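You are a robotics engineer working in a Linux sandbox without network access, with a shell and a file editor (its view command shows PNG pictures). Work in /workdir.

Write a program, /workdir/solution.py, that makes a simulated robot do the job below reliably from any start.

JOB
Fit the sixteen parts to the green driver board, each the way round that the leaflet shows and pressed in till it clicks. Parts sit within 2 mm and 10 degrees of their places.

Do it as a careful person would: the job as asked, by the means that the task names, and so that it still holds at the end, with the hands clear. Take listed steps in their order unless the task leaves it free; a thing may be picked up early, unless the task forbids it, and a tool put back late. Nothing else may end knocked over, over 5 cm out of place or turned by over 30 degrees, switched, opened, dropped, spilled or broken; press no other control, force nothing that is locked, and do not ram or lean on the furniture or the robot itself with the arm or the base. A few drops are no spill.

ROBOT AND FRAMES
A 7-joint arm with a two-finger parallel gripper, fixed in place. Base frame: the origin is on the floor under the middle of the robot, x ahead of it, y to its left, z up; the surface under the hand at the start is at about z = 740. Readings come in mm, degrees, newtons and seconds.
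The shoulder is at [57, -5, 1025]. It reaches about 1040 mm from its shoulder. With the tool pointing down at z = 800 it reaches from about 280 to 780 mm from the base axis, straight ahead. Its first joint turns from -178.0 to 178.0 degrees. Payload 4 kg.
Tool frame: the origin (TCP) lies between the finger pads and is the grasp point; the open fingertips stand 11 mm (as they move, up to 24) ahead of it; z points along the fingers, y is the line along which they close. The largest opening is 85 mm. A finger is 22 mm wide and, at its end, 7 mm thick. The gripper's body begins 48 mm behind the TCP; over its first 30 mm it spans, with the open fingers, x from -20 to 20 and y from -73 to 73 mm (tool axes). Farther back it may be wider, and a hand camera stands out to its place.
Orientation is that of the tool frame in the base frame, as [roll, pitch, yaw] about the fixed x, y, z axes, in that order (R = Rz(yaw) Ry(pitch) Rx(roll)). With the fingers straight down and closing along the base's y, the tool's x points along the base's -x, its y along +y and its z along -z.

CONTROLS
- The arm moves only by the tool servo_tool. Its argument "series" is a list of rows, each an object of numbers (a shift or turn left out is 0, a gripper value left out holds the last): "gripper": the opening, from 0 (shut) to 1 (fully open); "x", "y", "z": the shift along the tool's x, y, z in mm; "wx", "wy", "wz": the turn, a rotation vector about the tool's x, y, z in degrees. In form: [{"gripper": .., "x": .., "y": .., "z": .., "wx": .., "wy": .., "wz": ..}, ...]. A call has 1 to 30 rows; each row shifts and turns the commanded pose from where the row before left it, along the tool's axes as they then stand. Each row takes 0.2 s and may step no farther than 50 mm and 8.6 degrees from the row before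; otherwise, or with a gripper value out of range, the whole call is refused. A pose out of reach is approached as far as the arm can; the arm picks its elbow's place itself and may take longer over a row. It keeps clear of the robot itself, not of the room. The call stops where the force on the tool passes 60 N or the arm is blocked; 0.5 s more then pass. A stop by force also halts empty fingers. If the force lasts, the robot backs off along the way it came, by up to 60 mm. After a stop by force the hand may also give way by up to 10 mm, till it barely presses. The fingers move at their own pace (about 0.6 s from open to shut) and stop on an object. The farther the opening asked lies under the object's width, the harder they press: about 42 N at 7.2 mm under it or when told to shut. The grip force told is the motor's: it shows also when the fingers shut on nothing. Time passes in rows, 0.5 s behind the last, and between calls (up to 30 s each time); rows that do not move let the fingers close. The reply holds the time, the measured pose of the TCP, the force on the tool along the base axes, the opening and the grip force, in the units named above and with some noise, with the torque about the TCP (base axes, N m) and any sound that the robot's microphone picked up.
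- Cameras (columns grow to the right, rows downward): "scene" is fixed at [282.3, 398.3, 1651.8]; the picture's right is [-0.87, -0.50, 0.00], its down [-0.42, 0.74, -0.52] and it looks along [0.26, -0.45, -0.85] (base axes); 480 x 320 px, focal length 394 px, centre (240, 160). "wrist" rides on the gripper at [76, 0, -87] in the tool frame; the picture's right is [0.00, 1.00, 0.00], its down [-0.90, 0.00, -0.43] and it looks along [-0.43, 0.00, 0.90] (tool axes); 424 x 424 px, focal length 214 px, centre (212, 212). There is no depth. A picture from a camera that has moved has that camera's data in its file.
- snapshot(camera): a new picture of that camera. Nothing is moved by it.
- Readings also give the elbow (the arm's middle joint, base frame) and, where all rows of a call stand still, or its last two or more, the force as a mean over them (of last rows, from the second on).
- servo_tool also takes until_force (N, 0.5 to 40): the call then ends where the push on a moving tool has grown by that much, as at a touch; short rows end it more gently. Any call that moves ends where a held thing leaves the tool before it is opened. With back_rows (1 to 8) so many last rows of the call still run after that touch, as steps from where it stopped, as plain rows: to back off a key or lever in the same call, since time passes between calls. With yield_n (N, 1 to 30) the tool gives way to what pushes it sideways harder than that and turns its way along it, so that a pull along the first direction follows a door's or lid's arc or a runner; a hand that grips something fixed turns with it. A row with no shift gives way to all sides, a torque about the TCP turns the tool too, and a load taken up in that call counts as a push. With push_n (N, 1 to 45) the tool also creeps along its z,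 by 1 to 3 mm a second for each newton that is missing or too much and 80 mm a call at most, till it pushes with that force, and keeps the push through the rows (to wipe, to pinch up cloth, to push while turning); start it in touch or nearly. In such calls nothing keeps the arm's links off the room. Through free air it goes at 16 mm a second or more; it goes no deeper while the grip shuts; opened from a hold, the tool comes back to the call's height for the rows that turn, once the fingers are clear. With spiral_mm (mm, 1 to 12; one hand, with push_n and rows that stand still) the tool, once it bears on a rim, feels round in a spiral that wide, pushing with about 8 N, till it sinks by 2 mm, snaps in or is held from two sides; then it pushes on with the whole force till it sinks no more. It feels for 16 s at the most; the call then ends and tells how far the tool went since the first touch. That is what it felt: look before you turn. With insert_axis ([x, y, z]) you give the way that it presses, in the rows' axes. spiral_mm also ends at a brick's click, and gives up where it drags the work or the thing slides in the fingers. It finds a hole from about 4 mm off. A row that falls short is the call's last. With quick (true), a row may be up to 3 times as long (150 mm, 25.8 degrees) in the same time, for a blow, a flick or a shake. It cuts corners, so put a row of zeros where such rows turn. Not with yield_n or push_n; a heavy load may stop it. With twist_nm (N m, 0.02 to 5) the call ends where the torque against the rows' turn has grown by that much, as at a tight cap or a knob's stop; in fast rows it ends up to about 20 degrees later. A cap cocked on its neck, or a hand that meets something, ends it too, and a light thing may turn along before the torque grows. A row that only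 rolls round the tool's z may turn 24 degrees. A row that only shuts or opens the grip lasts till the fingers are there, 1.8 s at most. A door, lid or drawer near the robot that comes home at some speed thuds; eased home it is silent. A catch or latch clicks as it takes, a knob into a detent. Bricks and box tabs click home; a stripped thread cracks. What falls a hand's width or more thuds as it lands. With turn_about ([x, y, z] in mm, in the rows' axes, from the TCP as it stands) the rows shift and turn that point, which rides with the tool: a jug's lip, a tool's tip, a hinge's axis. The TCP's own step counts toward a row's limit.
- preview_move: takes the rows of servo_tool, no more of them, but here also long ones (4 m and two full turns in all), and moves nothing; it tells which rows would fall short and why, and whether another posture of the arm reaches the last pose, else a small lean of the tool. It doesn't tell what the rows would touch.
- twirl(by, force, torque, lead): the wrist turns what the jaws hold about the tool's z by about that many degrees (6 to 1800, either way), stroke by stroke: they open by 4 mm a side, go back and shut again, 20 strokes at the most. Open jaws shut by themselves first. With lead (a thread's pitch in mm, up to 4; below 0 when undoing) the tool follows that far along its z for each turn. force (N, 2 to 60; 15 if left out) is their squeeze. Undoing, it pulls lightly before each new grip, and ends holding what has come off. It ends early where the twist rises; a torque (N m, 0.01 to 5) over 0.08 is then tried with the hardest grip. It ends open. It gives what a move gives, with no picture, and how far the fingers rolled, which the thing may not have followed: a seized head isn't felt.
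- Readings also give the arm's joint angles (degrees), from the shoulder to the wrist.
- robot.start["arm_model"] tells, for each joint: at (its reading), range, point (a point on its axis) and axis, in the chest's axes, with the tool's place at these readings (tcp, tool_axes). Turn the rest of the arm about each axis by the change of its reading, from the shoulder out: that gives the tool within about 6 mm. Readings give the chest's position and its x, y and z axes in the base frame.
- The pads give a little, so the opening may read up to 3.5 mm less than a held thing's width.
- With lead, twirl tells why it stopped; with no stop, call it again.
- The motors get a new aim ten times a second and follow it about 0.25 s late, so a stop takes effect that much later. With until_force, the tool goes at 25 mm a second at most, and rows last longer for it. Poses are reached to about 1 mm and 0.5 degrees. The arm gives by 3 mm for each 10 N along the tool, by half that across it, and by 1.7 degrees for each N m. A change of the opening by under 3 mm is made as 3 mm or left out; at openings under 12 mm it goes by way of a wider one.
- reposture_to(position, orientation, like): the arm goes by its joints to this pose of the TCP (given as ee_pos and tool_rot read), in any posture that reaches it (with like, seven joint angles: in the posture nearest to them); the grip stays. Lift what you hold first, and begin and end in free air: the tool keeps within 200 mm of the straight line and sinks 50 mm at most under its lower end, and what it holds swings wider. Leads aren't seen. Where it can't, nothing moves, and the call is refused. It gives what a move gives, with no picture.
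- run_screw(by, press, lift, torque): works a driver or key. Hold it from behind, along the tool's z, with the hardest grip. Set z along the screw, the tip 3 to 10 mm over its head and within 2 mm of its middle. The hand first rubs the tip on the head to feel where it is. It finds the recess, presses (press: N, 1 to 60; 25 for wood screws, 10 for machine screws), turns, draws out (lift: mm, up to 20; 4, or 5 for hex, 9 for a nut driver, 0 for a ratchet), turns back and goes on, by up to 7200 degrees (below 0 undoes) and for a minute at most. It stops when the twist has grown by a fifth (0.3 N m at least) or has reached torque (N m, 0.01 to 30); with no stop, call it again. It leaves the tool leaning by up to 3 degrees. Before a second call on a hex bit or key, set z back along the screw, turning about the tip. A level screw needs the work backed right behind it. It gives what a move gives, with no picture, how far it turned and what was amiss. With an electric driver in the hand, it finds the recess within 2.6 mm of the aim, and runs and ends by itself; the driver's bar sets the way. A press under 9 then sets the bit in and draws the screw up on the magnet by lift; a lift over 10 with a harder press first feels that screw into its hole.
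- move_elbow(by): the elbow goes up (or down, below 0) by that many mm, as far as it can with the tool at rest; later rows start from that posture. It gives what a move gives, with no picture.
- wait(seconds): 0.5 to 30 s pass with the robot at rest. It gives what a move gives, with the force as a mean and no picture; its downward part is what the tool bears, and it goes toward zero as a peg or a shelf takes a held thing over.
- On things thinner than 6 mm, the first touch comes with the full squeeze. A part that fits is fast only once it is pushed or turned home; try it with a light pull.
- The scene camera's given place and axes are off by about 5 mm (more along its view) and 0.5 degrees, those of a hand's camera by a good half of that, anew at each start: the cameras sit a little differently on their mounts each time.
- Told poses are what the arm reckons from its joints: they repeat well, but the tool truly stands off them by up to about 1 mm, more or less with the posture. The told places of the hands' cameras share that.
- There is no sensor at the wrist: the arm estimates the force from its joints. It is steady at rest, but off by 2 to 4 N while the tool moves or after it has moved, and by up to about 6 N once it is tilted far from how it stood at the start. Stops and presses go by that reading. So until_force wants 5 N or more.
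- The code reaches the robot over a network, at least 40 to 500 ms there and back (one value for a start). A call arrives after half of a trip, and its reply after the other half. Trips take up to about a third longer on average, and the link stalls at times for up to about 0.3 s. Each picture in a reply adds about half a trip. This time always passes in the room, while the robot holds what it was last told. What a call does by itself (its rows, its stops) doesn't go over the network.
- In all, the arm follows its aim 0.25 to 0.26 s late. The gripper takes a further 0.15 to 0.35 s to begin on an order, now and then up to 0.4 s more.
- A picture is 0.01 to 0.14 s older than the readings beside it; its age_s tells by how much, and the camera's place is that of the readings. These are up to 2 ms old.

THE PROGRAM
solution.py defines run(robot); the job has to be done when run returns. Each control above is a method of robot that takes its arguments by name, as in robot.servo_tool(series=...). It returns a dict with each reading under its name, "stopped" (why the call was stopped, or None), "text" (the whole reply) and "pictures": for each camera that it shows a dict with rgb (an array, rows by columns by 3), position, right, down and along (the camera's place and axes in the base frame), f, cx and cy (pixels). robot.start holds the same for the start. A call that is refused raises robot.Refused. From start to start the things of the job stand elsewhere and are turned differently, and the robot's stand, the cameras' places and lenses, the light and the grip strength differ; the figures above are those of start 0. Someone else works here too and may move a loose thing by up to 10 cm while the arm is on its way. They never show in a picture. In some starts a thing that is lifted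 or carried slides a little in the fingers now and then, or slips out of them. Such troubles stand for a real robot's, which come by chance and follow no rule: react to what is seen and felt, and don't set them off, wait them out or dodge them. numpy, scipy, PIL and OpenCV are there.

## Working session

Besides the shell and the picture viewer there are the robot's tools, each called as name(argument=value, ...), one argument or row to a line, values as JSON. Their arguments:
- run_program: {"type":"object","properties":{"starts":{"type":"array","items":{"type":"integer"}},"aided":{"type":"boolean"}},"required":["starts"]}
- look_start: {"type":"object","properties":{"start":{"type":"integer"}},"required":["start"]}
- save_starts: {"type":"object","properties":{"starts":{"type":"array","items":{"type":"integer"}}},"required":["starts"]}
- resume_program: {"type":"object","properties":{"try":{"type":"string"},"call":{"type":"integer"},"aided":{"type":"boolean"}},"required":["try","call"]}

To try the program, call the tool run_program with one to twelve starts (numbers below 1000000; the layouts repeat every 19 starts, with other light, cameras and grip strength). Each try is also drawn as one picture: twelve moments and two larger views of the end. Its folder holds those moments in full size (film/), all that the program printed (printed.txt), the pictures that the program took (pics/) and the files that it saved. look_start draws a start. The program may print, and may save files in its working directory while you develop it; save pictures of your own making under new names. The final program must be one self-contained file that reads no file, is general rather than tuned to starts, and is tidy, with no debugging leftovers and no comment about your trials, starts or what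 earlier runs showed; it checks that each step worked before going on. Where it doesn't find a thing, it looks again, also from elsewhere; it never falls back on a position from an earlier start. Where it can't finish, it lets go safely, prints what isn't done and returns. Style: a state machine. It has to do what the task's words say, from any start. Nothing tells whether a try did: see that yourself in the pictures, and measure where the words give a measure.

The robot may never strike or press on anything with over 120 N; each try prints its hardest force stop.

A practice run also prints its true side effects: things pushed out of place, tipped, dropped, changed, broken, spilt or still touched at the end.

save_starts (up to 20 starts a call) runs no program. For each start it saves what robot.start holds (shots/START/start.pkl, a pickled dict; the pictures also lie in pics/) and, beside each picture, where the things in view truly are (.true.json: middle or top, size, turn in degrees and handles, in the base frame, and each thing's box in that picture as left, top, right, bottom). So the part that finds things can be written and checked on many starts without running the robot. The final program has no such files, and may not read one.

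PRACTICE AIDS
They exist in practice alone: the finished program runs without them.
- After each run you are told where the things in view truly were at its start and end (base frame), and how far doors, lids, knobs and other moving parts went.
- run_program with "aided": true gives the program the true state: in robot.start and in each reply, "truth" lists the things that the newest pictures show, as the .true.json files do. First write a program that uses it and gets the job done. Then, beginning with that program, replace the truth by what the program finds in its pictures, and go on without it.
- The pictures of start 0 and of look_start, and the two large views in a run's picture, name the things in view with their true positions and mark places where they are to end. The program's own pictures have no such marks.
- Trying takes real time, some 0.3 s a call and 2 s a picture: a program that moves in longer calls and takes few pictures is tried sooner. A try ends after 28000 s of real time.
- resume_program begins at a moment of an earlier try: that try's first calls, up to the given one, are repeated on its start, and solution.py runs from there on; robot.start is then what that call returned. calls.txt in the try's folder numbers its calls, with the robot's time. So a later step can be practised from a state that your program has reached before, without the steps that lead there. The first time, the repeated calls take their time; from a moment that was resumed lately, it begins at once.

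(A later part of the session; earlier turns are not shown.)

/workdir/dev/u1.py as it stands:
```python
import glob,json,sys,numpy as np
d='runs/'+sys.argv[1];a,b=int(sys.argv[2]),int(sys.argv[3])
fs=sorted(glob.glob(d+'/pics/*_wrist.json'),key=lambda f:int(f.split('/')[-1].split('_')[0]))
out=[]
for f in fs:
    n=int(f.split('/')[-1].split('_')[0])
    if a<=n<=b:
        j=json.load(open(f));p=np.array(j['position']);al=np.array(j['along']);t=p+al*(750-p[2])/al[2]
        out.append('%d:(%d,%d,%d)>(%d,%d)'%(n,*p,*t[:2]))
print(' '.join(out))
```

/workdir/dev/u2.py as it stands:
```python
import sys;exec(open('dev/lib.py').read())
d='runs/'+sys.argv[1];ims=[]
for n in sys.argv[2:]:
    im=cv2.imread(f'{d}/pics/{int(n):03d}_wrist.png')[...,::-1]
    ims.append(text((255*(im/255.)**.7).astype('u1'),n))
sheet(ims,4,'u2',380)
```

```bash
cd /workdir; python3 dev/u1.py 037_start112 146 560; echo; awk '$1>=140 && $1<=330 && $4!="snapshot" && $4!="preview_move"{printf "%s:%s:%s ",$1,$2,substr($4,1,3)}' runs/037_start112/calls.txt
```

```text
146:(779,372,915)>(759,376) 149:(788,313,845)>(946,444) 155:(746,384,840)>(943,443) 158:(849,361,916)>(847,391) 159:(849,361,916)>(847,391) 168:(848,363,926)>(845,394) 169:(848,363,925)>(845,394) 173:(464,295,894)>(463,242) 182:(438,227,855)>(565,393) 185:(510,311,892)>(485,375) 188:(501,294,934)>(468,377) 191:(338,296,904)>(358,404) 195:(433,126,899)>(522,214) 198:(504,-260,966)>(401,-259) 201:(504,11,965)>(401,10) 202:(504,11,965)>(401,10) 206:(505,280,964)>(402,280) 207:(505,280,964)>(402,280) 210:(506,480,964)>(404,480) 213:(606,429,964)>(565,429) 216:(605,170,964)>(565,169) 219:(605,-90,965)>(565,-90) 220:(605,-90,965)>(565,-89) 224:(605,-309,964)>(565,-309) 225:(605,-309,964)>(565,-309) 228:(725,-189,964)>(723,-188) 229:(725,-189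,964)>(723,-188) 232:(724,39,964)>(722,40) 233:(724,39,964)>(722,40) 236:(724,270,964)>(723,270) 239:(725,481,964)>(722,480) 240:(725,481,964)>(722,480) 244:(557,102,909)>(481,102) 245:(557,102,909)>(481,102) 248:(577,-35,909)>(502,-19) 251:(658,50,909)>(605,106) 255:(502,87,872)>(755,163) 260:(481,-389,979)>(371,-388) 261:(481,-389,979)>(371,-388) 264:(480,-119,979)>(370,-119) 265:(480,-120,979)>(370,-119) 268:(479,150,980)>(370,150) 269:(479,150,980)>(370,150) 273:(478,420,979)>(369,421) 274:(478,420,979)>(369,421) 277:(580,300,979)>(537,301) 278:(580,300,979)>(537,301) 281:(580,40,979)>(537,41) 282:(580,40,979)>(537,41) 285:(580,-219,980)>(537,-218) 286:(580,-219,980)>(537,-219) 289:(580,-439,980)>(537,-439) 290:(580,-439,980)>(537,-439) 293:(700,-319,980)>(697,-320) 297:(700,-89,981)>(698,-90) 298:(700,-89,981)>(698,-90) 301:(700,140,980)>(698,140) 302:(700,140,980)>(698,140) 305:(700,370,981)>(697,370) 308:(574,87,909)>(500,109) 311:(539,-40,910)>(481,8) 314:(657,52,911)>(603,106) 319:(502,89,871)>(791,120) 326:(420,-309,955)>(321,-309) 329:(420,-39,954)>(322,-39) 330:(420,-39,954)>(322,-39) 333:(420,230,954)>(322,230) 334:(420,230,954)>(322,230) 345:(420,480,954)>(321,480) 348:(519,379,955)>(481,379) 351:(519,120,954)>(482,120) 354:(519,-139,954)>(481,-139) 355:(519,-139,954)>(482,-139) 358:(520,-359,955)>(482,-359) 361:(640,-240,954)>(638,-239) 362:(640,-240,954)>(638,-239) 365:(640,-9,955)>(638,-9) 368:(640,220,954)>(638,220) 372:(640,450,954)>(638,450) 375:(577,84,909)>(505,109) 378:(546,-41,909)>(483,2) 381:(659,42,910)>(612,103) 385:(505,88,876)>(784,159) 390:(548,-329,999)>(431,-328) 391:(548,-329,999)>(431,-328) 394:(550,-59,999)>(430,-59) 397:(551,210,1000)>(431,210) 408:(550,479,999)>(430,480) 411:(650,361,1000)>(604,360) 412:(650,360,1000)>(605,360) 415:(650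,101,999)>(605,100) 416:(650,101,999)>(605,100) 419:(651,-160,998)>(604,-158) 420:(651,-160,998)>(604,-158) 423:(651,-379,999)>(605,-379) 424:(651,-379,999)>(605,-379) 427:(771,-259,999)>(767,-258) 430:(771,-30,1000)>(767,-29) 433:(769,200,999)>(768,200) 436:(769,430,999)>(768,430) 440:(576,85,910)>(504,109) 443:(545,-41,909)>(483,4) 444:(545,-41,909)>(483,4) 447:(660,38,910)>(616,101) 451:(498,70,876)>(646,135) 456:(504,-259,965)>(402,-258) 457:(504,-259,965)>(402,-258) 460:(504,10,965)>(403,10) 463:(504,280,964)>(402,280) 464:(504,280,965)>(402,280) 467:(505,480,964)>(402,480) 470:(605,430,964)>(565,431) 473:(605,170,964)>(565,170) 474:(605,170,964)>(565,170) 477:(606,-89,965)>(566,-89) 478:(606,-89,965)>(566,-89) 481:(606,-309,963)>(566,-309) 482:(606,-309,964)>(566,-309) 486:(726,-188,964)>(724,-188) 489:(725,40,965)>(723,41) 490:(725,40,965)>(723,41) 493:(724,270,965)>(723,271) 494:(724,270,965)>(723,271) 497:(725,480,965)>(723,480) 498:(725,480,965)>(723,480) 501:(560,100,910)>(483,103) 504:(564,-39,910)>(492,-11) 505:(564,-39,910)>(492,-11) 508:(652,68,911)>(588,110) 511:(685,4,911)>(673,80) 515:(480,-390,979)>(370,-389) 516:(480,-390,979)>(370,-389) 519:(479,-119,980)>(369,-119) 522:(480,150,980)>(370,150) 525:(480,420,980)>(370,420) 528:(580,300,980)>(537,300) 531:(579,40,979)>(536,41) 534:(580,-219,980)>(537,-218) 535:(580,-219,980)>(537,-218) 538:(580,-439,980)>(536,-439) 539:(580,-439,980)>(536,-439) 542:(700,-319,980)>(698,-319) 543:(700,-319,980)>(698,-319) 546:(700,-90,979)>(698,-90) 550:(699,140,979)>(698,140) 553:(700,370,979)>(698,370) 554:(700,370,979)>(698,370) 557:(578,82,910)>(507,109) 560:(514,-33,910)>(475,32)

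143:210.3:ser 145:211.5:ser 146:214.4:ser 147:215.6:ser 148:217.0:ser 149:218.4:ser 151:223.5:ser 154:226.3:ser 157:230.0:ser 160:232.5:ser 163:235.8:ser 166:241.5:ser 169:245.0:ser 173:248.6:ser 177:251.6:ser 180:254.1:ser 183:257.5:ser 186:261.0:ser 190:264.2:ser 194:267.1:ser 198:270.5:ser 202:273.9:ser 205:277.0:ser 209:282.0:ser 213:284.4:ser 216:287.1:ser 219:294.0:ser 220:296.4:ser 223:333.6:ser 224:335.4:ser 228:339.0:ser 232:342.6:ser 236:346.1:ser 240:348.9:ser 244:352.5:ser 248:356.1:ser 252:359.3:ser 256:362.2:ser 259:365.5:ser 263:368.9:ser 267:372.3:ser 270:376.1:ser 273:378.4:ser 276:381.1:ser 279:387.9:ser 280:389.7:ser 285:427.2:ser 286:428.6:ser 289:432.0:ser 293:435.6:ser 300:437.1:ser 301:438.3:ser 302:450.2:rep 304:451.7:ser 307:454.4:ser 310:457.8:ser 313:461.2:ser 317:464.4:ser 320:467.2:ser 324:470.6:ser 327:473.9:ser 330:477.1:ser 
```

```bash
cd /workdir; python3 dev/u2.py 037_start112 168 173 182 185 188 191 195 206 273 333 397 463; cat src/f_ground.py | sed -n 1,125p
```

```text
# --------------------------------------------------------------------------- the ground that the parts lie on
#
# The tray's and the leaflet's frames lie on the table, with x away from the robot.

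PADS = [((-111, 112.5), (160, 324.5)), ((-74.5, 112.5), (-320, -160))]
HOLDERS = [((80, 92), (-299, -281)), ((14.5, 26.5), (-292, -268)), ((-45.5, -33.5), (-292, -268))]
TRAY_SHAPE = Shape([Solid("white", 150, 350, (0, TRAY - TABLE)), *[Solid("red", x, y, (0, FOAM - TABLE)) for x, y in PADS],
                    *[Solid("red", x, y, (0, FOAM + 7 - TABLE)) for x, y in HOLDERS]])
LABEL_SHAPE = Shape([Solid("white", (-144, -124), (239, 339), (0, TRAY - TABLE))])
LEAFLET_SHAPE = Shape([Solid("white", (0, 20), 216, (0, 300))])
LEAFLET_LEAN = 29
# Where the leaflet does not show from any side, the hand keeps out of the whole space behind the tray.
BEHIND_TRAY = Pose(turn(LEAFLET_LEAN * Y), (TRAY_SHAPE.hi[0] + 20, 0, 0))
TABLE_TOP = ((-350, 330), (-620, 600))


def is_pink(tone):
    return (tone[..., 1] > 0.08) & (tone[..., 2] > -0.14)


def is_pale(tone):
    return (tone[..., 0] > 4.85) & (tone[..., 2] > -0.2)


def is_cloth(tone):
    return (tone[..., 1] - tone[..., 2] < -0.36) & (tone[..., 2] > 0)


def find_tray(views):
    """The tray's pose, from its two pink pads; None if they are not in the views."""
    boxes = [(weight, np.mean(x), np.mean(y), np.ptp(x) / 2 + rim, np.ptp(y) / 2 + rim)
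             for x, y in PADS for weight, rim in ((2, 0), (-1, 16))]
    place, yaw, score = best_match(from_above(views, FOAM, is_pink), boxes, range(-12, 13, 2), 360)
    if score < 0.4:
        return None
    steps = np.linspace(0.05, 0.95, 14)[:, None]
    rims = [np.array([[x[i], y[j], FOAM - TABLE] for i, j in ((0, 0), (1, 0), (1, 1), (0, 1), (0, 0))]) for x, y in PADS]
    points = np.array([a + steps * (b - a) for rim in rims for a, b in zip(rim, rim[1:])])
    outward = np.array([np.cross(unit(side[1] - side[0]), Z) for side in points])[:, None]
    reds = [tones(blur(view.rgb, 0.7))[..., :2].sum(2) for view in views]

    def frame(p):
        return Pose(turn(p[2] / 5 * Z), (*p[:2], TABLE))

    def dullness(p, reach):
        total = 0
        for view, red in zip(views, reds):
            inner, outer = (view.project(frame(p) @ (points + side * reach * outward))[0] for side in (-1, 1))
            shown = np.minimum(*(sample(np.isinf(view.fingers).astype("f4"), uv) for uv in (inner, outer))) > 0.99
            total -= np.clip(sample(red, inner) - sample(red, outer), 0, 0.3)[shown].sum()
        return total

    best = np.array([*place, 5 * yaw])
    for reach in (5, 1.5):
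        best = optimize.minimize(dullness, best, (reach,), "Nelder-Mead", options={
            "initial_simplex": best + reach * np.vstack([np.zeros(3), np.eye(3)]), "xatol": 0.15, "fatol": 1}).x
    return frame(best)


def find_leaflet(views, tray):
    """The pose of the leaflet that leans behind the tray; None if it is not in the views."""
    pale = from_above(views, TABLE, is_pale)
    pale[(FIELD - tray.t[:2]) @ tray.R[:2, 0] < TRAY_SHAPE.hi[0] + 10] = 0
    place, yaw, score = best_match(pale, [(2, 10, 0, 10, 210), (-1, 2, 0, 18, 240)], range(-16, 17), 260)
    return Pose(turn(yaw * Z) @ turn(LEAFLET_LEAN * Y), (*place, TABLE)) if score > 0.4 else None


class Relief:
    """The height of everything on the table, on a grid of 1 mm."""

    ORIGIN, SIZE = FIELD[0, 0].astype(int), tuple(int(n * CELL) for n in FIELD.shape[:2])

    def __init__(self, heights):
        self.heights = heights

    def with_bodies(self, bodies):
        heights = self.heights.copy()
        for shape, pose in bodies:
            points, middle, distance = pose @ shape.tips, pose @ shape.middle, 100 * shape.radius
            lo = np.maximum(points.min(0)[:2].astype(int) - 1 - self.ORIGIN, 0)
            hi = np.minimum(points.max(0)[:2].astype(int) + 2 - self.ORIGIN, self.SIZE)
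            if (hi > lo).all():
                lens = Lens(Pose(np.c_[Y, X, -Z], middle + distance * Z), distance, self.SIZE)
                lens.centre = (middle[:2] - self.ORIGIN + 0.5)[::-1]
                area = heights[lo[0]:hi[0], lo[1]:hi[1]]
                np.maximum(area, middle[2] + distance - shape.draw(lens, pose, (*lo[::-1], *hi[::-1]))[1], out=area)
        return Relief(heights)

    def widened(self, margin):
        return Relief(cv2.dilate(self.heights, cv2.getStructuringElement(cv2.MORPH_ELLIPSE, (2 * margin + 1,) * 2)))

    def under(self, points):
        cell = np.clip(np.rint(points[..., :2]).astype(int) - self.ORIGIN, 0, np.subtract(self.SIZE, 1))
        return self.heights[cell[..., 0], cell[..., 1]]

    def clearance(self, points):
        """How far the lowest of these points (along the last axis but one) is above the relief."""
        return (points[..., 2] - self.under(points)).min(-1)


class Ground:
    """What stands fixed on the table: the tray, the leaflet and the cloth."""

    def __init__(self, views, tray, leaflet):
        self.tray, self.leaflet = tray, leaflet
        local = (FIELD - tray.t[:2]) @ tray.R[:2, :2]
        cloth = (from_above(views, TABLE + 8, is_cloth) > 0.4) & (np.abs(local) > TRAY_SHAPE.hi[:2] + 12).any(2)
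        cloth = cv2.morphologyEx(cloth.astype("u1"), cv2.MORPH_OPEN, np.ones((7, 7), "u1"))
        for outline in cv2.findContours(grow(cloth, 3).astype("u1"), cv2.RETR_EXTERNAL, cv2.CHAIN_APPROX_SIMPLE)[0]:
            cv2.fillConvexPoly(cloth, cv2.convexHull(outline), 1)
        cloth = cloth > 0
        behind = (FIELD - leaflet.t[:2]) @ np.c_[unit(leaflet.R[:2, 0]), leaflet.R[:2, 1]]
        on_table = np.all([(lo < local[..., i]) & (local[..., i] < hi) for i, (lo, hi) in enumerate(TABLE_TOP)], 0)
        self.open = on_table & ~cloth & ~((behind[..., 0] > 0) & (np.abs(behind[..., 1]) < LEAFLET_SHAPE.hi[1]))
        heights = np.where(local[..., 1] > TABLE_TOP[1][1], 2000, np.where(cloth, TABLE + 25, TABLE)).astype("f4")
        relief = Relief(np.kron(heights, np.ones((int(CELL),) * 2, "f4")))
        self.relief = relief.with_bodies([(TRAY_SHAPE, tray), (LEAFLET_SHAPE, leaflet)])

    def is_open(self, points):
        """Whether a part could lie at these places."""
        cell = np.rint((points[..., :2] - FIELD[0, 0]) / CELL).astype(int)
        inside = ((cell >= 0) & (cell < FIELD.shape[:2])).all(-1)
        return inside & self.open[cell[..., 0] * inside, cell[..., 1] * inside]
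```

View /workdir/pics/u2.png

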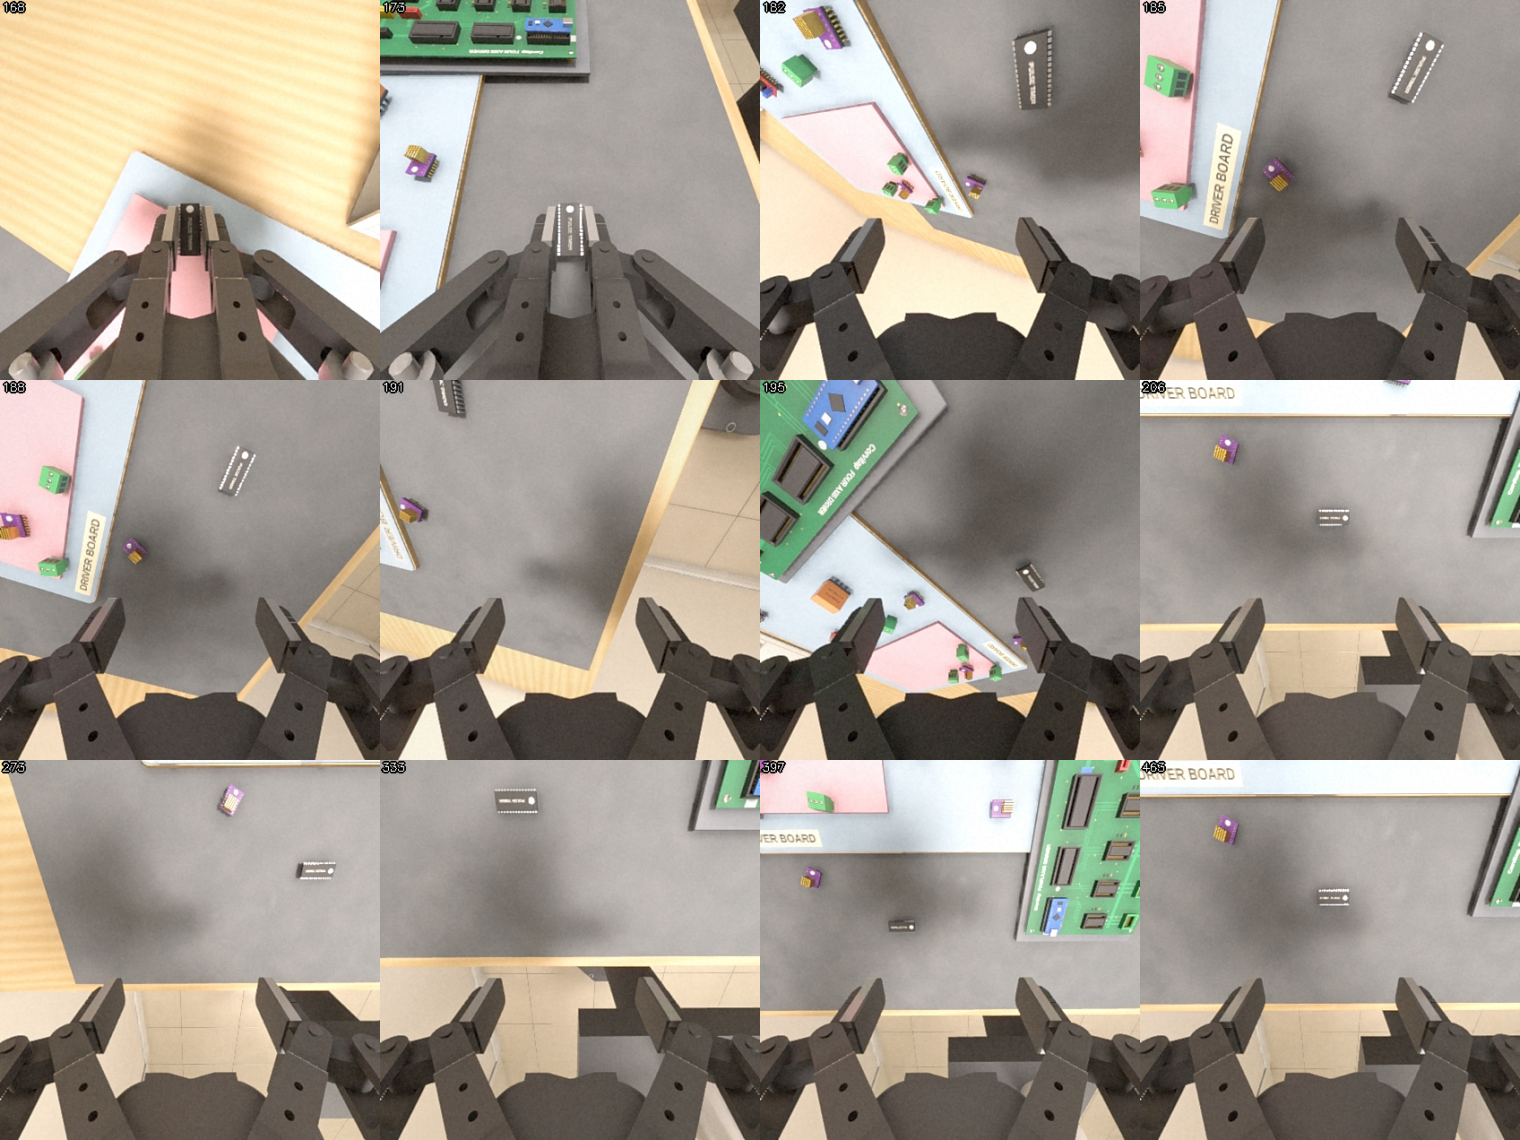

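```bash
cd /workdir; cat dev/u3.py; cat dev/lib.py; cat src/d_fit.py
```

```text
exec(open('dev/lib.py').read())
d='runs/034_start104'
def V(n,gap=84.6,m=Pose()):
    j=json.load(open(f'{d}/pics/{n:03d}_wrist.json'));j['rgb']=cv2.imread(f'{d}/pics/{n:03d}_wrist.png')[...,::-1].copy();return View(j,gap,m)
class R: start={'tool_rot':[180,0,180],'ee_pos':[400,350,800],'finger_gap':85}
job=Job(R)
sv=[5,9,12,16,20,24,27,31,34,38,41,46];nv=[50,53,57,60,64]
views=[V(n) for n in sv];near=[V(n) for n in nv]
board,tray=spot_board(views),find_tray(views);leaflet=find_leaflet(views,tray)
board=fit_board(near,board,(None,),{})[0]
board,mount,mis=fit_board(near+views,board,BOARD_STEPS,{},calibrate=True)
job.board=board;job.ground=Ground(views,find_tray(views),leaflet);job.spot_missing(views+near)
print(mis,[(p.kind,p.middle.round()) for p in job.loose])
job.loose=[p for p in job.loose if p.kind!='controller']
out={}
for ns in ([172,176,182,187,191],[287,293,296],[322,327,331],[357,362,366,370,375]):
    vs=[V(n,m=mount) for n in ns];job.spot_missing(vs);p=[p for p in job.loose if p.kind=='controller'][0]
    f=job.study(p,vs);print(ns,f[0].middle,f[0].pose.R[2],f[0].misfit,lead(f),f[0].pose.t,f[0].pose.R[:,0]);out[ns[0]]=pk(f[0].pose)
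    job.loose=[p for p in job.loose if p.kind!='controller']
pickle.dump((pk(board),[(p.kind,pk(p.pose)) for p in job.loose],pk(job.ground.tray),pk(job.ground.leaflet),job.ground.open,job.ground.relief.heights,out),open('dev/u3.pkl','wb'))
import glob,os,pickle,json,sys,time
os.environ.setdefault('OPENBLAS_NUM_THREADS','1')
for _f in sorted(glob.glob('/workdir/src/*.py')): exec(compile(open(_f).read(),_f,'exec'))
def overlay(view,shape,pose,half=36,scale=4,col=(255,255,0),rot=False):
    uv,_=view.project(pose@shape.middle);l,t=(uv-half).astype(int)
    pad=cv2.copyMakeBorder(view.rgb,200,200,200,200,0);l=int(np.clip(l,-190,540));t=int(np.clip(t,-190,540))
    im=cv2.resize((255*(pad[t+200:t+200+2*half,l+200:l+200+2*half]/255.)**.8).astype('u1'),None,fx=scale,fy=scale,interpolation=cv2.INTER_CUBIC)
    class V:pass
    v=Lens(view.camera,view.f*scale,(1,1));v.centre=(view.centre-(l,t))*scale
    lab,_=shape.draw(v,pose,(0,0,im.shape[1],im.shape[0]))
    rnd=np.array([s.form=='round' for s in shape.solids]+[False])[lab//FACES]&(lab%FACES>1);lab=np.where(rnd,lab//FACES*FACES+2,lab)
    pins=np.array([bool(s.pins) for s in shape.solids]+[False])[lab//FACES];lab=np.where(pins,lab//FACES*FACES,lab)
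    e=(lab!=np.roll(lab,1,0))|(lab!=np.roll(lab,1,1));im[e]=(im[e]*.5+np.array(col)*.5).astype('u1')
    return im[::-1,::-1] if rot else im
def sheet(ims,n,name,size=None):
    if size: ims=[cv2.resize(i,(size,size),interpolation=cv2.INTER_AREA) if i.shape[:2]!=(size,size) else i for i in ims]
    ims=list(ims)+[ims[0]*0]*(-len(ims)%n)
    cv2.imwrite(f'/workdir/pics/{name}.png',np.vstack([np.hstack(ims[i:i+n]) for i in range(0,len(ims),n)])[...,::-1])
def text(im,s,y=12):
    im=np.ascontiguousarray(im);cv2.putText(im,s,(2,y),0,.42,(0,0,0),3);cv2.putText(im,s,(2,y),0,.42,(255,255,255),1);return im
np.set_printoptions(precision=2,suppress=True,linewidth=170)
def load(d):
    D=pickle.load(open(d+'/log.pkl','rb'))
    for l in D['log']:
        if l['pic']['rgb'].ndim<3: l['pic']['rgb']=cv2.imdecode(l['pic']['rgb'],1)
    return D
def mosaic(views,z,x0=380,x1=1000,y0=-560,y1=700,s=1.2):
    yy,xx=np.meshgrid(np.arange(y1,y0,-1/s),np.arange(x1,x0,-1/s));W=np.dstack([xx,yy,xx*0+z]);best=xx*0;out=np.zeros((*xx.shape,3),'u1')
    for v in views:
        uv,d=v.project(W);u,w=(uv-.5).astype('f4').transpose(2,0,1)
        ok=cv2.remap((~grow(np.isfinite(v.fingers),6)).astype('u1'),u,w,0)>0;sc=ok/np.linalg.norm(W-v.camera.t,axis=-1)
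        m=sc>best;out[m]=cv2.remap(v.rgb,u,w,cv2.INTER_CUBIC)[m];best=np.maximum(best,sc)
    return out
DATA={int(d.split('start')[1]):d for d in glob.glob('/workdir/runs/00[789]_start*')}
KIND={'controller module':'controller','pulse timer chip':'chip','power module':'power module','capacitor':'capacitor','motor driver':'driver','terminal plug':'plug','relay':'relay','red fuse':'red fuse','yellow fuse':'yellow fuse'}
def pmap(f,xs):
    import multiprocessing as mp
    with mp.get_context('fork').Pool(2) as p: return p.map(f,xs,1)
def pk(p): return (p.R,p.t)
def outline(view,bodies,scale=2,im=None,col=(255,255,0)):
    if im is None: im=cv2.resize((255*(view.rgb/255.)**.8).astype('u1'),None,fx=scale,fy=scale,interpolation=cv2.INTER_CUBIC)
    v=Lens(view.camera,view.f*scale,im.shape[1::-1]);v.centre=view.centre*scale
    for sh,p in bodies:
        w=sh.window(v,p,2)
        if w is None: continue
        m=(sh.draw(v,p,w)[0]>=0).astype('u1');e=m>cv2.erode(m,np.ones((3,3),'u1'));c=im[w[1]:w[3],w[0]:w[2]];c[e]=(c[e]*.4+np.array(col)*.6).astype('u1')
    return im
def calib(s,_c={}):
    if not _c:_c.update(pickle.load(open('/workdir/dev/cal2.pkl','rb')))
    return [Pose(*p) for p in _c[s]]
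def world(s):
    D=load(DATA[s]);b,m=calib(s);vs=[View(l['pic'],l['gap'],m) for l in D['log'] if l['tag']=='survey'];T=find_tray(vs);G=Ground(vs,T,find_leaflet(vs,T))
    socks=[(k.shape,b@k.mouth) for k in SOCKETS];rel=G.relief.with_bodies([(BOARD_SHAPE,b)]+socks);close={}
    for l in D['log']:
        if isinstance(l['tag'],tuple): close.setdefault(l['tag'],[]).append(View(l['pic'],l['gap'],m))
    return D,b,vs,G,socks,rel,close
def instances(kind):
    M={}
    for o in pickle.load(open('/workdir/dev/inst.pkl','rb')):
        if o['k']==kind:
            m=M.setdefault(o['s'],calib(o['s'])[1]);yield o,[View({**p,'rgb':cv2.imdecode(p['rgb'],1)},g,m) for p,g in o['views']],Pose(*o['pose'])
class Run:
    "a traced run: views by call number, estimates, truth"
    def __init__(s,d):
        s.d='/workdir/runs/'+d;s.EV,s.S=pickle.load(open(s.d+'/ev.pkl','rb'));s.V={e[1]:e for e in s.EV if e[0]=='view'};s.mounts={}
        s.F=dict(zip([int(l.split()[0]) for l in open(s.d+'/calls.txt') if l.strip().endswith('snapshot')],sorted(glob.glob(s.d+'/pics/*_wrist.png'),key=lambda f:int(f.split('/')[-1].split('_')[0]))[1:]))
        C=sorted(s.F);F={};off=0;keys=sorted(s.V)
        for i,n in enumerate(keys):
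            off=min(range(off,off+4),key=lambda o:sum(k-o not in s.F or k-o+1 in s.F for k in keys[i:i+6])+3*(n-o not in s.F));F[n]=s.F.get(n-off)
        if len(s.V[keys[0]])>5:
            fs=sorted(glob.glob(s.d+'/pics/*_wrist.json'),key=lambda f:int(f.split('/')[-1].split('_')[0]));K=collections.defaultdict(list)
            for f in fs: K[tuple(json.load(open(f))['position'])].append(f)
            F={n:min(K[tuple(s.V[n][5])] or ['/0_x.json'],key=lambda f:abs(int(f.split('/')[-1].split('_')[0])-n*1.03))[:-4]+'png' for n in keys}
        s.F=F
    def view(s,n):
        j=json.load(open(s.F[n][:-3]+'json'));j=j.get('camera',j);j['rgb']=cv2.imread(s.F[n])[...,::-1].copy()
        e=s.V[n];m=s.mounts.setdefault(e[3][1].tobytes(),Pose(*e[3]));v=View(j,e[2],m);v.n=n;return v
    def get(s,tag,n): return [e for e in s.EV if e[0]==tag and (e[1]==n or isinstance(e[1],list) and e[1][-1]==n)]
    def truth(s,n,name): return [t for t in s.V[n][4] or [] if KIND.get(t['name'],t['name'])==name]
    def state(s,n): return s.S[max(k for k in s.S if k!='ground' and k<=n)]
    def ground(s,n):
        st=s.state(n);g=Ground.__new__(Ground);g.tray,g.leaflet=Pose(*st['tray']),Pose(*st['leaflet']);g.open=s.S['ground'][0];g.relief=Relief(s.S['ground'][1].astype('f4'));return g,Pose(*st['board']),st
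def oddsim(e,mat):
    o=e.odds(e.levels[MATERIALS.index(mat)]);return np.dstack([np.clip(-o*110,0,255),np.clip(o*110,0,255),0*o]).astype('u1')
# --------------------------------------------------------------------------- pictures and pose fitting

CAMERA_IN_TOOL = Pose(np.array([[0, 1, 0], [-0.9026, 0, -0.4305], [-0.4305, 0, 0.9026]]).T, (76, 0, -87))
PALETTE = np.array(list(COLOURS.values()), "f4")


def pad_tip(gap):
    """How far the fingertips stand ahead of the TCP at this opening."""
    return 24.0 - 57.2 + math.sqrt(57.2 ** 2 - (gap / 2 - 5.5) ** 2)


def pad_shape(gap):
    """The two finger pads in the tool frame, as they show in pictures."""
    g, x, z = gap / 2, (-10.95, 9.55), (pad_tip(gap) - 36.4, pad_tip(gap) - 0.4)
    return Shape(pair(lambda s: [Solid("black", x, (s * g, s * (g + 2.25)), z), Solid("grey", x, (s * (g + 2.25), s * (g + 7.8)), z)]))


def link_shape(gap):
    """The links behind the pads and the palm, as far as the wrist camera can see them."""
    g, tip = gap / 2, pad_tip(gap)
    return Shape([Solid("black", 20, 40, (-70, -46)),
                  *pair(lambda s: [Solid("black", 8, (s * (g + 7.6), s * (g + 15)), (tip - 45, tip - 7)),
                                   Solid("black", 20, (s * (g + 2), s * (g + 30)), (tip - 55, tip - 36)),
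                                   Solid("black", 20, (s * g / 2, s * 75), (-70, tip - 46))])])


@functools.lru_cache(64)
def finger_depths(gap, mount, f, size):
    """The depth of the gripper in each pixel of a wrist picture."""
    lens = Lens(CAMERA_IN_TOOL @ mount, f, size)
    return np.minimum(*(shape(gap).draw(lens, Pose(), (0, 0, *size))[1] for shape in (pad_shape, link_shape)))


class Lens:
    """A pinhole camera."""

    def __init__(self, camera, f, size):
        self.camera, self.f, self.size, self.centre = camera, f, size, np.array(size) / 2

    def project(self, points):
        q = (points - self.camera.t) @ self.camera.R
        return q[..., :2] / np.maximum(q[..., 2:], 1e-3) * self.f + self.centre, q[..., 2]

    def rays(self, uv):
        """Directions, of depth 1, through these pixel positions."""
        xy = (np.asarray(uv, float) - self.centre) / self.f
        return xy @ self.camera.R[:, :2].T + self.camera.R[:, 2]

    def on_level(self, uv, z):
        rays = self.rays(uv)
        return self.camera.t + rays * (z - self.camera.t[2]) / rays[..., 2:]


class View(Lens):
    """A wrist picture; mount is the camera's true pose in its told frame."""

    def __init__(self, picture, gap, mount=Pose()):
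        u, _, vt = np.linalg.svd(np.c_[picture["right"], picture["down"], picture["along"]])
        self.told, self.rgb = Pose(u @ vt, picture["position"]), np.asarray(picture["rgb"])
        super().__init__(self.told, picture["f"], self.rgb.shape[1::-1])
        self.centre = np.array([picture["cx"], picture["cy"]])
        self.tool, self.gap = self.told @ CAMERA_IN_TOOL.inv(), gap
        self.remount(mount)

    def remount(self, mount):
        self.mount, self.camera = mount, self.told @ mount
        self.fingers = finger_depths(round(self.gap), mount, self.f, self.size)

    def nearest(self, bodies, window, fingers=True):
        """The depth, in a window, of the nearest of the fingers and these shapes at their poses."""
        depth = self.fingers[window[1]:window[3], window[0]:window[2]] + (0 if fingers else np.inf)
        for shape, pose in bodies:
            if shape.may_cover(self, pose, window):
                depth = np.minimum(depth, shape.draw(self, pose, window)[1])
        return depth


def blur(image, sigma):
    return cv2.GaussianBlur(image, (0, 0), sigma, borderType=cv2.BORDER_REPLICATE).reshape(image.shape)


def grow(mask, pixels):
    disc = cv2.getStructuringElement(cv2.MORPH_ELLIPSE, (2 * pixels + 1,) * 2)
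    return cv2.dilate(mask.astype("u1"), disc) > 0


class Patch:
    """A shape drawn over its part of a picture, with the colours of faces and backdrop fitted to the picture."""

    LENS_BLUR, FINE = 0.45, 2

    def __init__(self, view, shape, pose, window, others=(), soft=0.7, stiffness=1.0, fingers=True):
        left, top, right, bottom = self.window = window
        self.view, self.shape, self.pose = view, shape, pose
        self.sigma = math.hypot(soft, self.LENS_BLUR)
        crop = np.s_[top:bottom, left:right]
        raw = view.rgb[crop].astype("f4")
        self.seen = blur(raw, soft)
        reach = int(round(1 + 1.5 * soft))

        label, depth = shape.draw(view, pose, window, self.FINE)
        self.faces = np.unique(label[label >= 0])
        self.shares = self.spread(label)
        self.cover = self.shares.sum(2)
        depth = depth.reshape(bottom - top, self.FINE, right - left, self.FINE).min((1, 3))
        body = np.isfinite(depth)
        self.depth = np.where(body, depth, cv2.erode(depth, np.ones((2 * reach + 3,) * 2, "u1")))

        other = view.nearest(others, window, fingers)
        hidden = grow(other < np.where(body, depth - 0.5, self.depth + 12), reach - 1)
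        self.used = grow(body, reach) & ~hidden & np.isfinite(self.depth)
        self.shown = float(self.cover[~hidden].sum())
        if self.shown < 12:
            return

        outside = (~grow(body, reach - 1) & ~hidden).astype("f4")[..., None]
        sums = np.dstack([raw * outside, outside])
        sums = blur(sums, 1.3 * soft + 0.3) + 0.01 * blur(sums, 3 * soft + 1) + 1e-5 * sums.mean((0, 1))
        self.backdrop = sums[..., :3] / (sums[..., 3:] + 1e-12)

        shares = self.shares[self.used]
        target = (self.seen - (1 - self.cover[..., None]) * self.backdrop)[self.used]
        nominal = PALETTE[shape.material[self.faces]]
        nominal = nominal * (0.85 + 0.15 * (shape.normals[self.faces] @ pose.R[2]))[:, None].astype("f4")
        guess = shares @ nominal
        nominal *= np.clip((guess * target).sum() / ((guess * guess).sum() + 1e-6), 0.6, 2)
        self.solver = np.linalg.inv(shares.T @ shares + stiffness * np.eye(len(nominal), dtype="f4"))
        self.colours = self.solver @ (shares.T @ target + stiffness * nominal)
        self.error = target - shares @ self.colours
        self.weight = 1 / (1 + (self.error ** 2).sum(1) / 30 ** 2)
        self.misfit = -float(np.log(self.weight).mean())

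    def spread(self, label):
        """The share that each visible face has in each pixel, blurred like the picture."""
        rows, columns = np.nonzero(label >= 0)
        height, width, count = label.shape[0] // self.FINE, label.shape[1] // self.FINE, max(len(self.faces), 1)
        face = np.minimum(np.searchsorted(self.faces, label[rows, columns]), count - 1)
        index = (rows // self.FINE * width + columns // self.FINE) * count + face
        shares = np.bincount(index, minlength=height * width * count).astype("f4") / self.FINE ** 2
        return blur(shares.reshape(height, width, count), self.sigma)

    def slopes(self):
        """How the drawn pixels change with a twist of the pose: an array of pixels x colours x 6."""
        painted = self.shares @ self.colours
        rows, columns = np.nonzero(self.used)
        gradient = []
        for dx, dy in ((1, 0), (0, 1)):
            of_paint, of_cover = (cv2.Sobel(a, cv2.CV_32F, dx, dy, ksize=1, scale=0.5)[rows, columns] for a in (painted, self.cover))
            gradient.append(of_paint - of_cover[:, None] * self.backdrop[rows, columns])
        view, depth = self.view, self.depth[rows, columns][:, None]
        uv = np.c_[columns + self.window[0], rows + self.window[1]] + 0.5
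        xy = (uv - view.centre) / view.f
        arm = view.camera.t + view.rays(uv) * depth - self.pose.t
        self.centre = self.pose.t + arm.mean(0)
        slopes = 0
        for axis in (0, 1):
            shift = (view.camera.R[:, axis] - xy[:, axis:axis + 1] * view.camera.R[:, 2]) * view.f / depth
            slopes = slopes - gradient[axis][:, :, None] * np.hstack([shift, np.cross(arm, shift)])[:, None, :]
        return slopes

    def equations(self, wary=False):
        """Normal equations of the twist, scaled so that their inverse is roughly a covariance.

        Wary ones do not trust what the picture tells about distance and lean, which shading falsifies.
        """
        slopes, shares = self.slopes().reshape(-1, 18), self.shares[self.used]
        slopes = slopes - shares @ (self.solver @ (shares.T @ slopes))
        weighted = (slopes * (self.weight / 30 ** 2)[:, None]).reshape(-1, 6)
        matrix, vector = weighted.T @ slopes.reshape(-1, 6), weighted.T @ self.error.ravel()
        if wary:
            sight = Pose(swing(Z, self.centre - self.view.camera.t), self.centre)
            damping = np.eye(6) + matrix @ np.linalg.inv(information(sight, self.pose.t, (0.12, 0.12, 3), (5, 5, 0.6)))
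            matrix, vector = np.linalg.solve(damping, matrix), np.linalg.solve(damping, vector)
        return matrix, vector


def patch_of(view, shape, pose, others=(), soft=0.7, **options):
    """The patch of a shape in a view; None if too little of it shows."""
    window = shape.window(view, pose, int(4 + 3 * soft))
    if window is None:
        return None
    patch = Patch(view, shape, pose, window, others, soft, **options)
    return patch if patch.shown >= 12 else None


def lever(origin, point):
    """Turns a twist about origin into the same twist about point."""
    matrix = np.eye(6)
    matrix[:3, 3:] = -skew(point - origin)
    return matrix


def information(frame, origin, shifts, angles):
    """The information matrix, for twists about origin, of these deviations along and about the axes of frame."""
    chain = np.kron(np.eye(2), frame.R.T) @ lever(origin, frame.t)
    return chain.T @ np.diag(1 / np.r_[shifts, np.radians(angles)] ** 2) @ chain


def twist_to(pose, goal):
    return np.r_[goal.t - pose.t, np.radians(turn_of(goal.R @ pose.R.T))]
```

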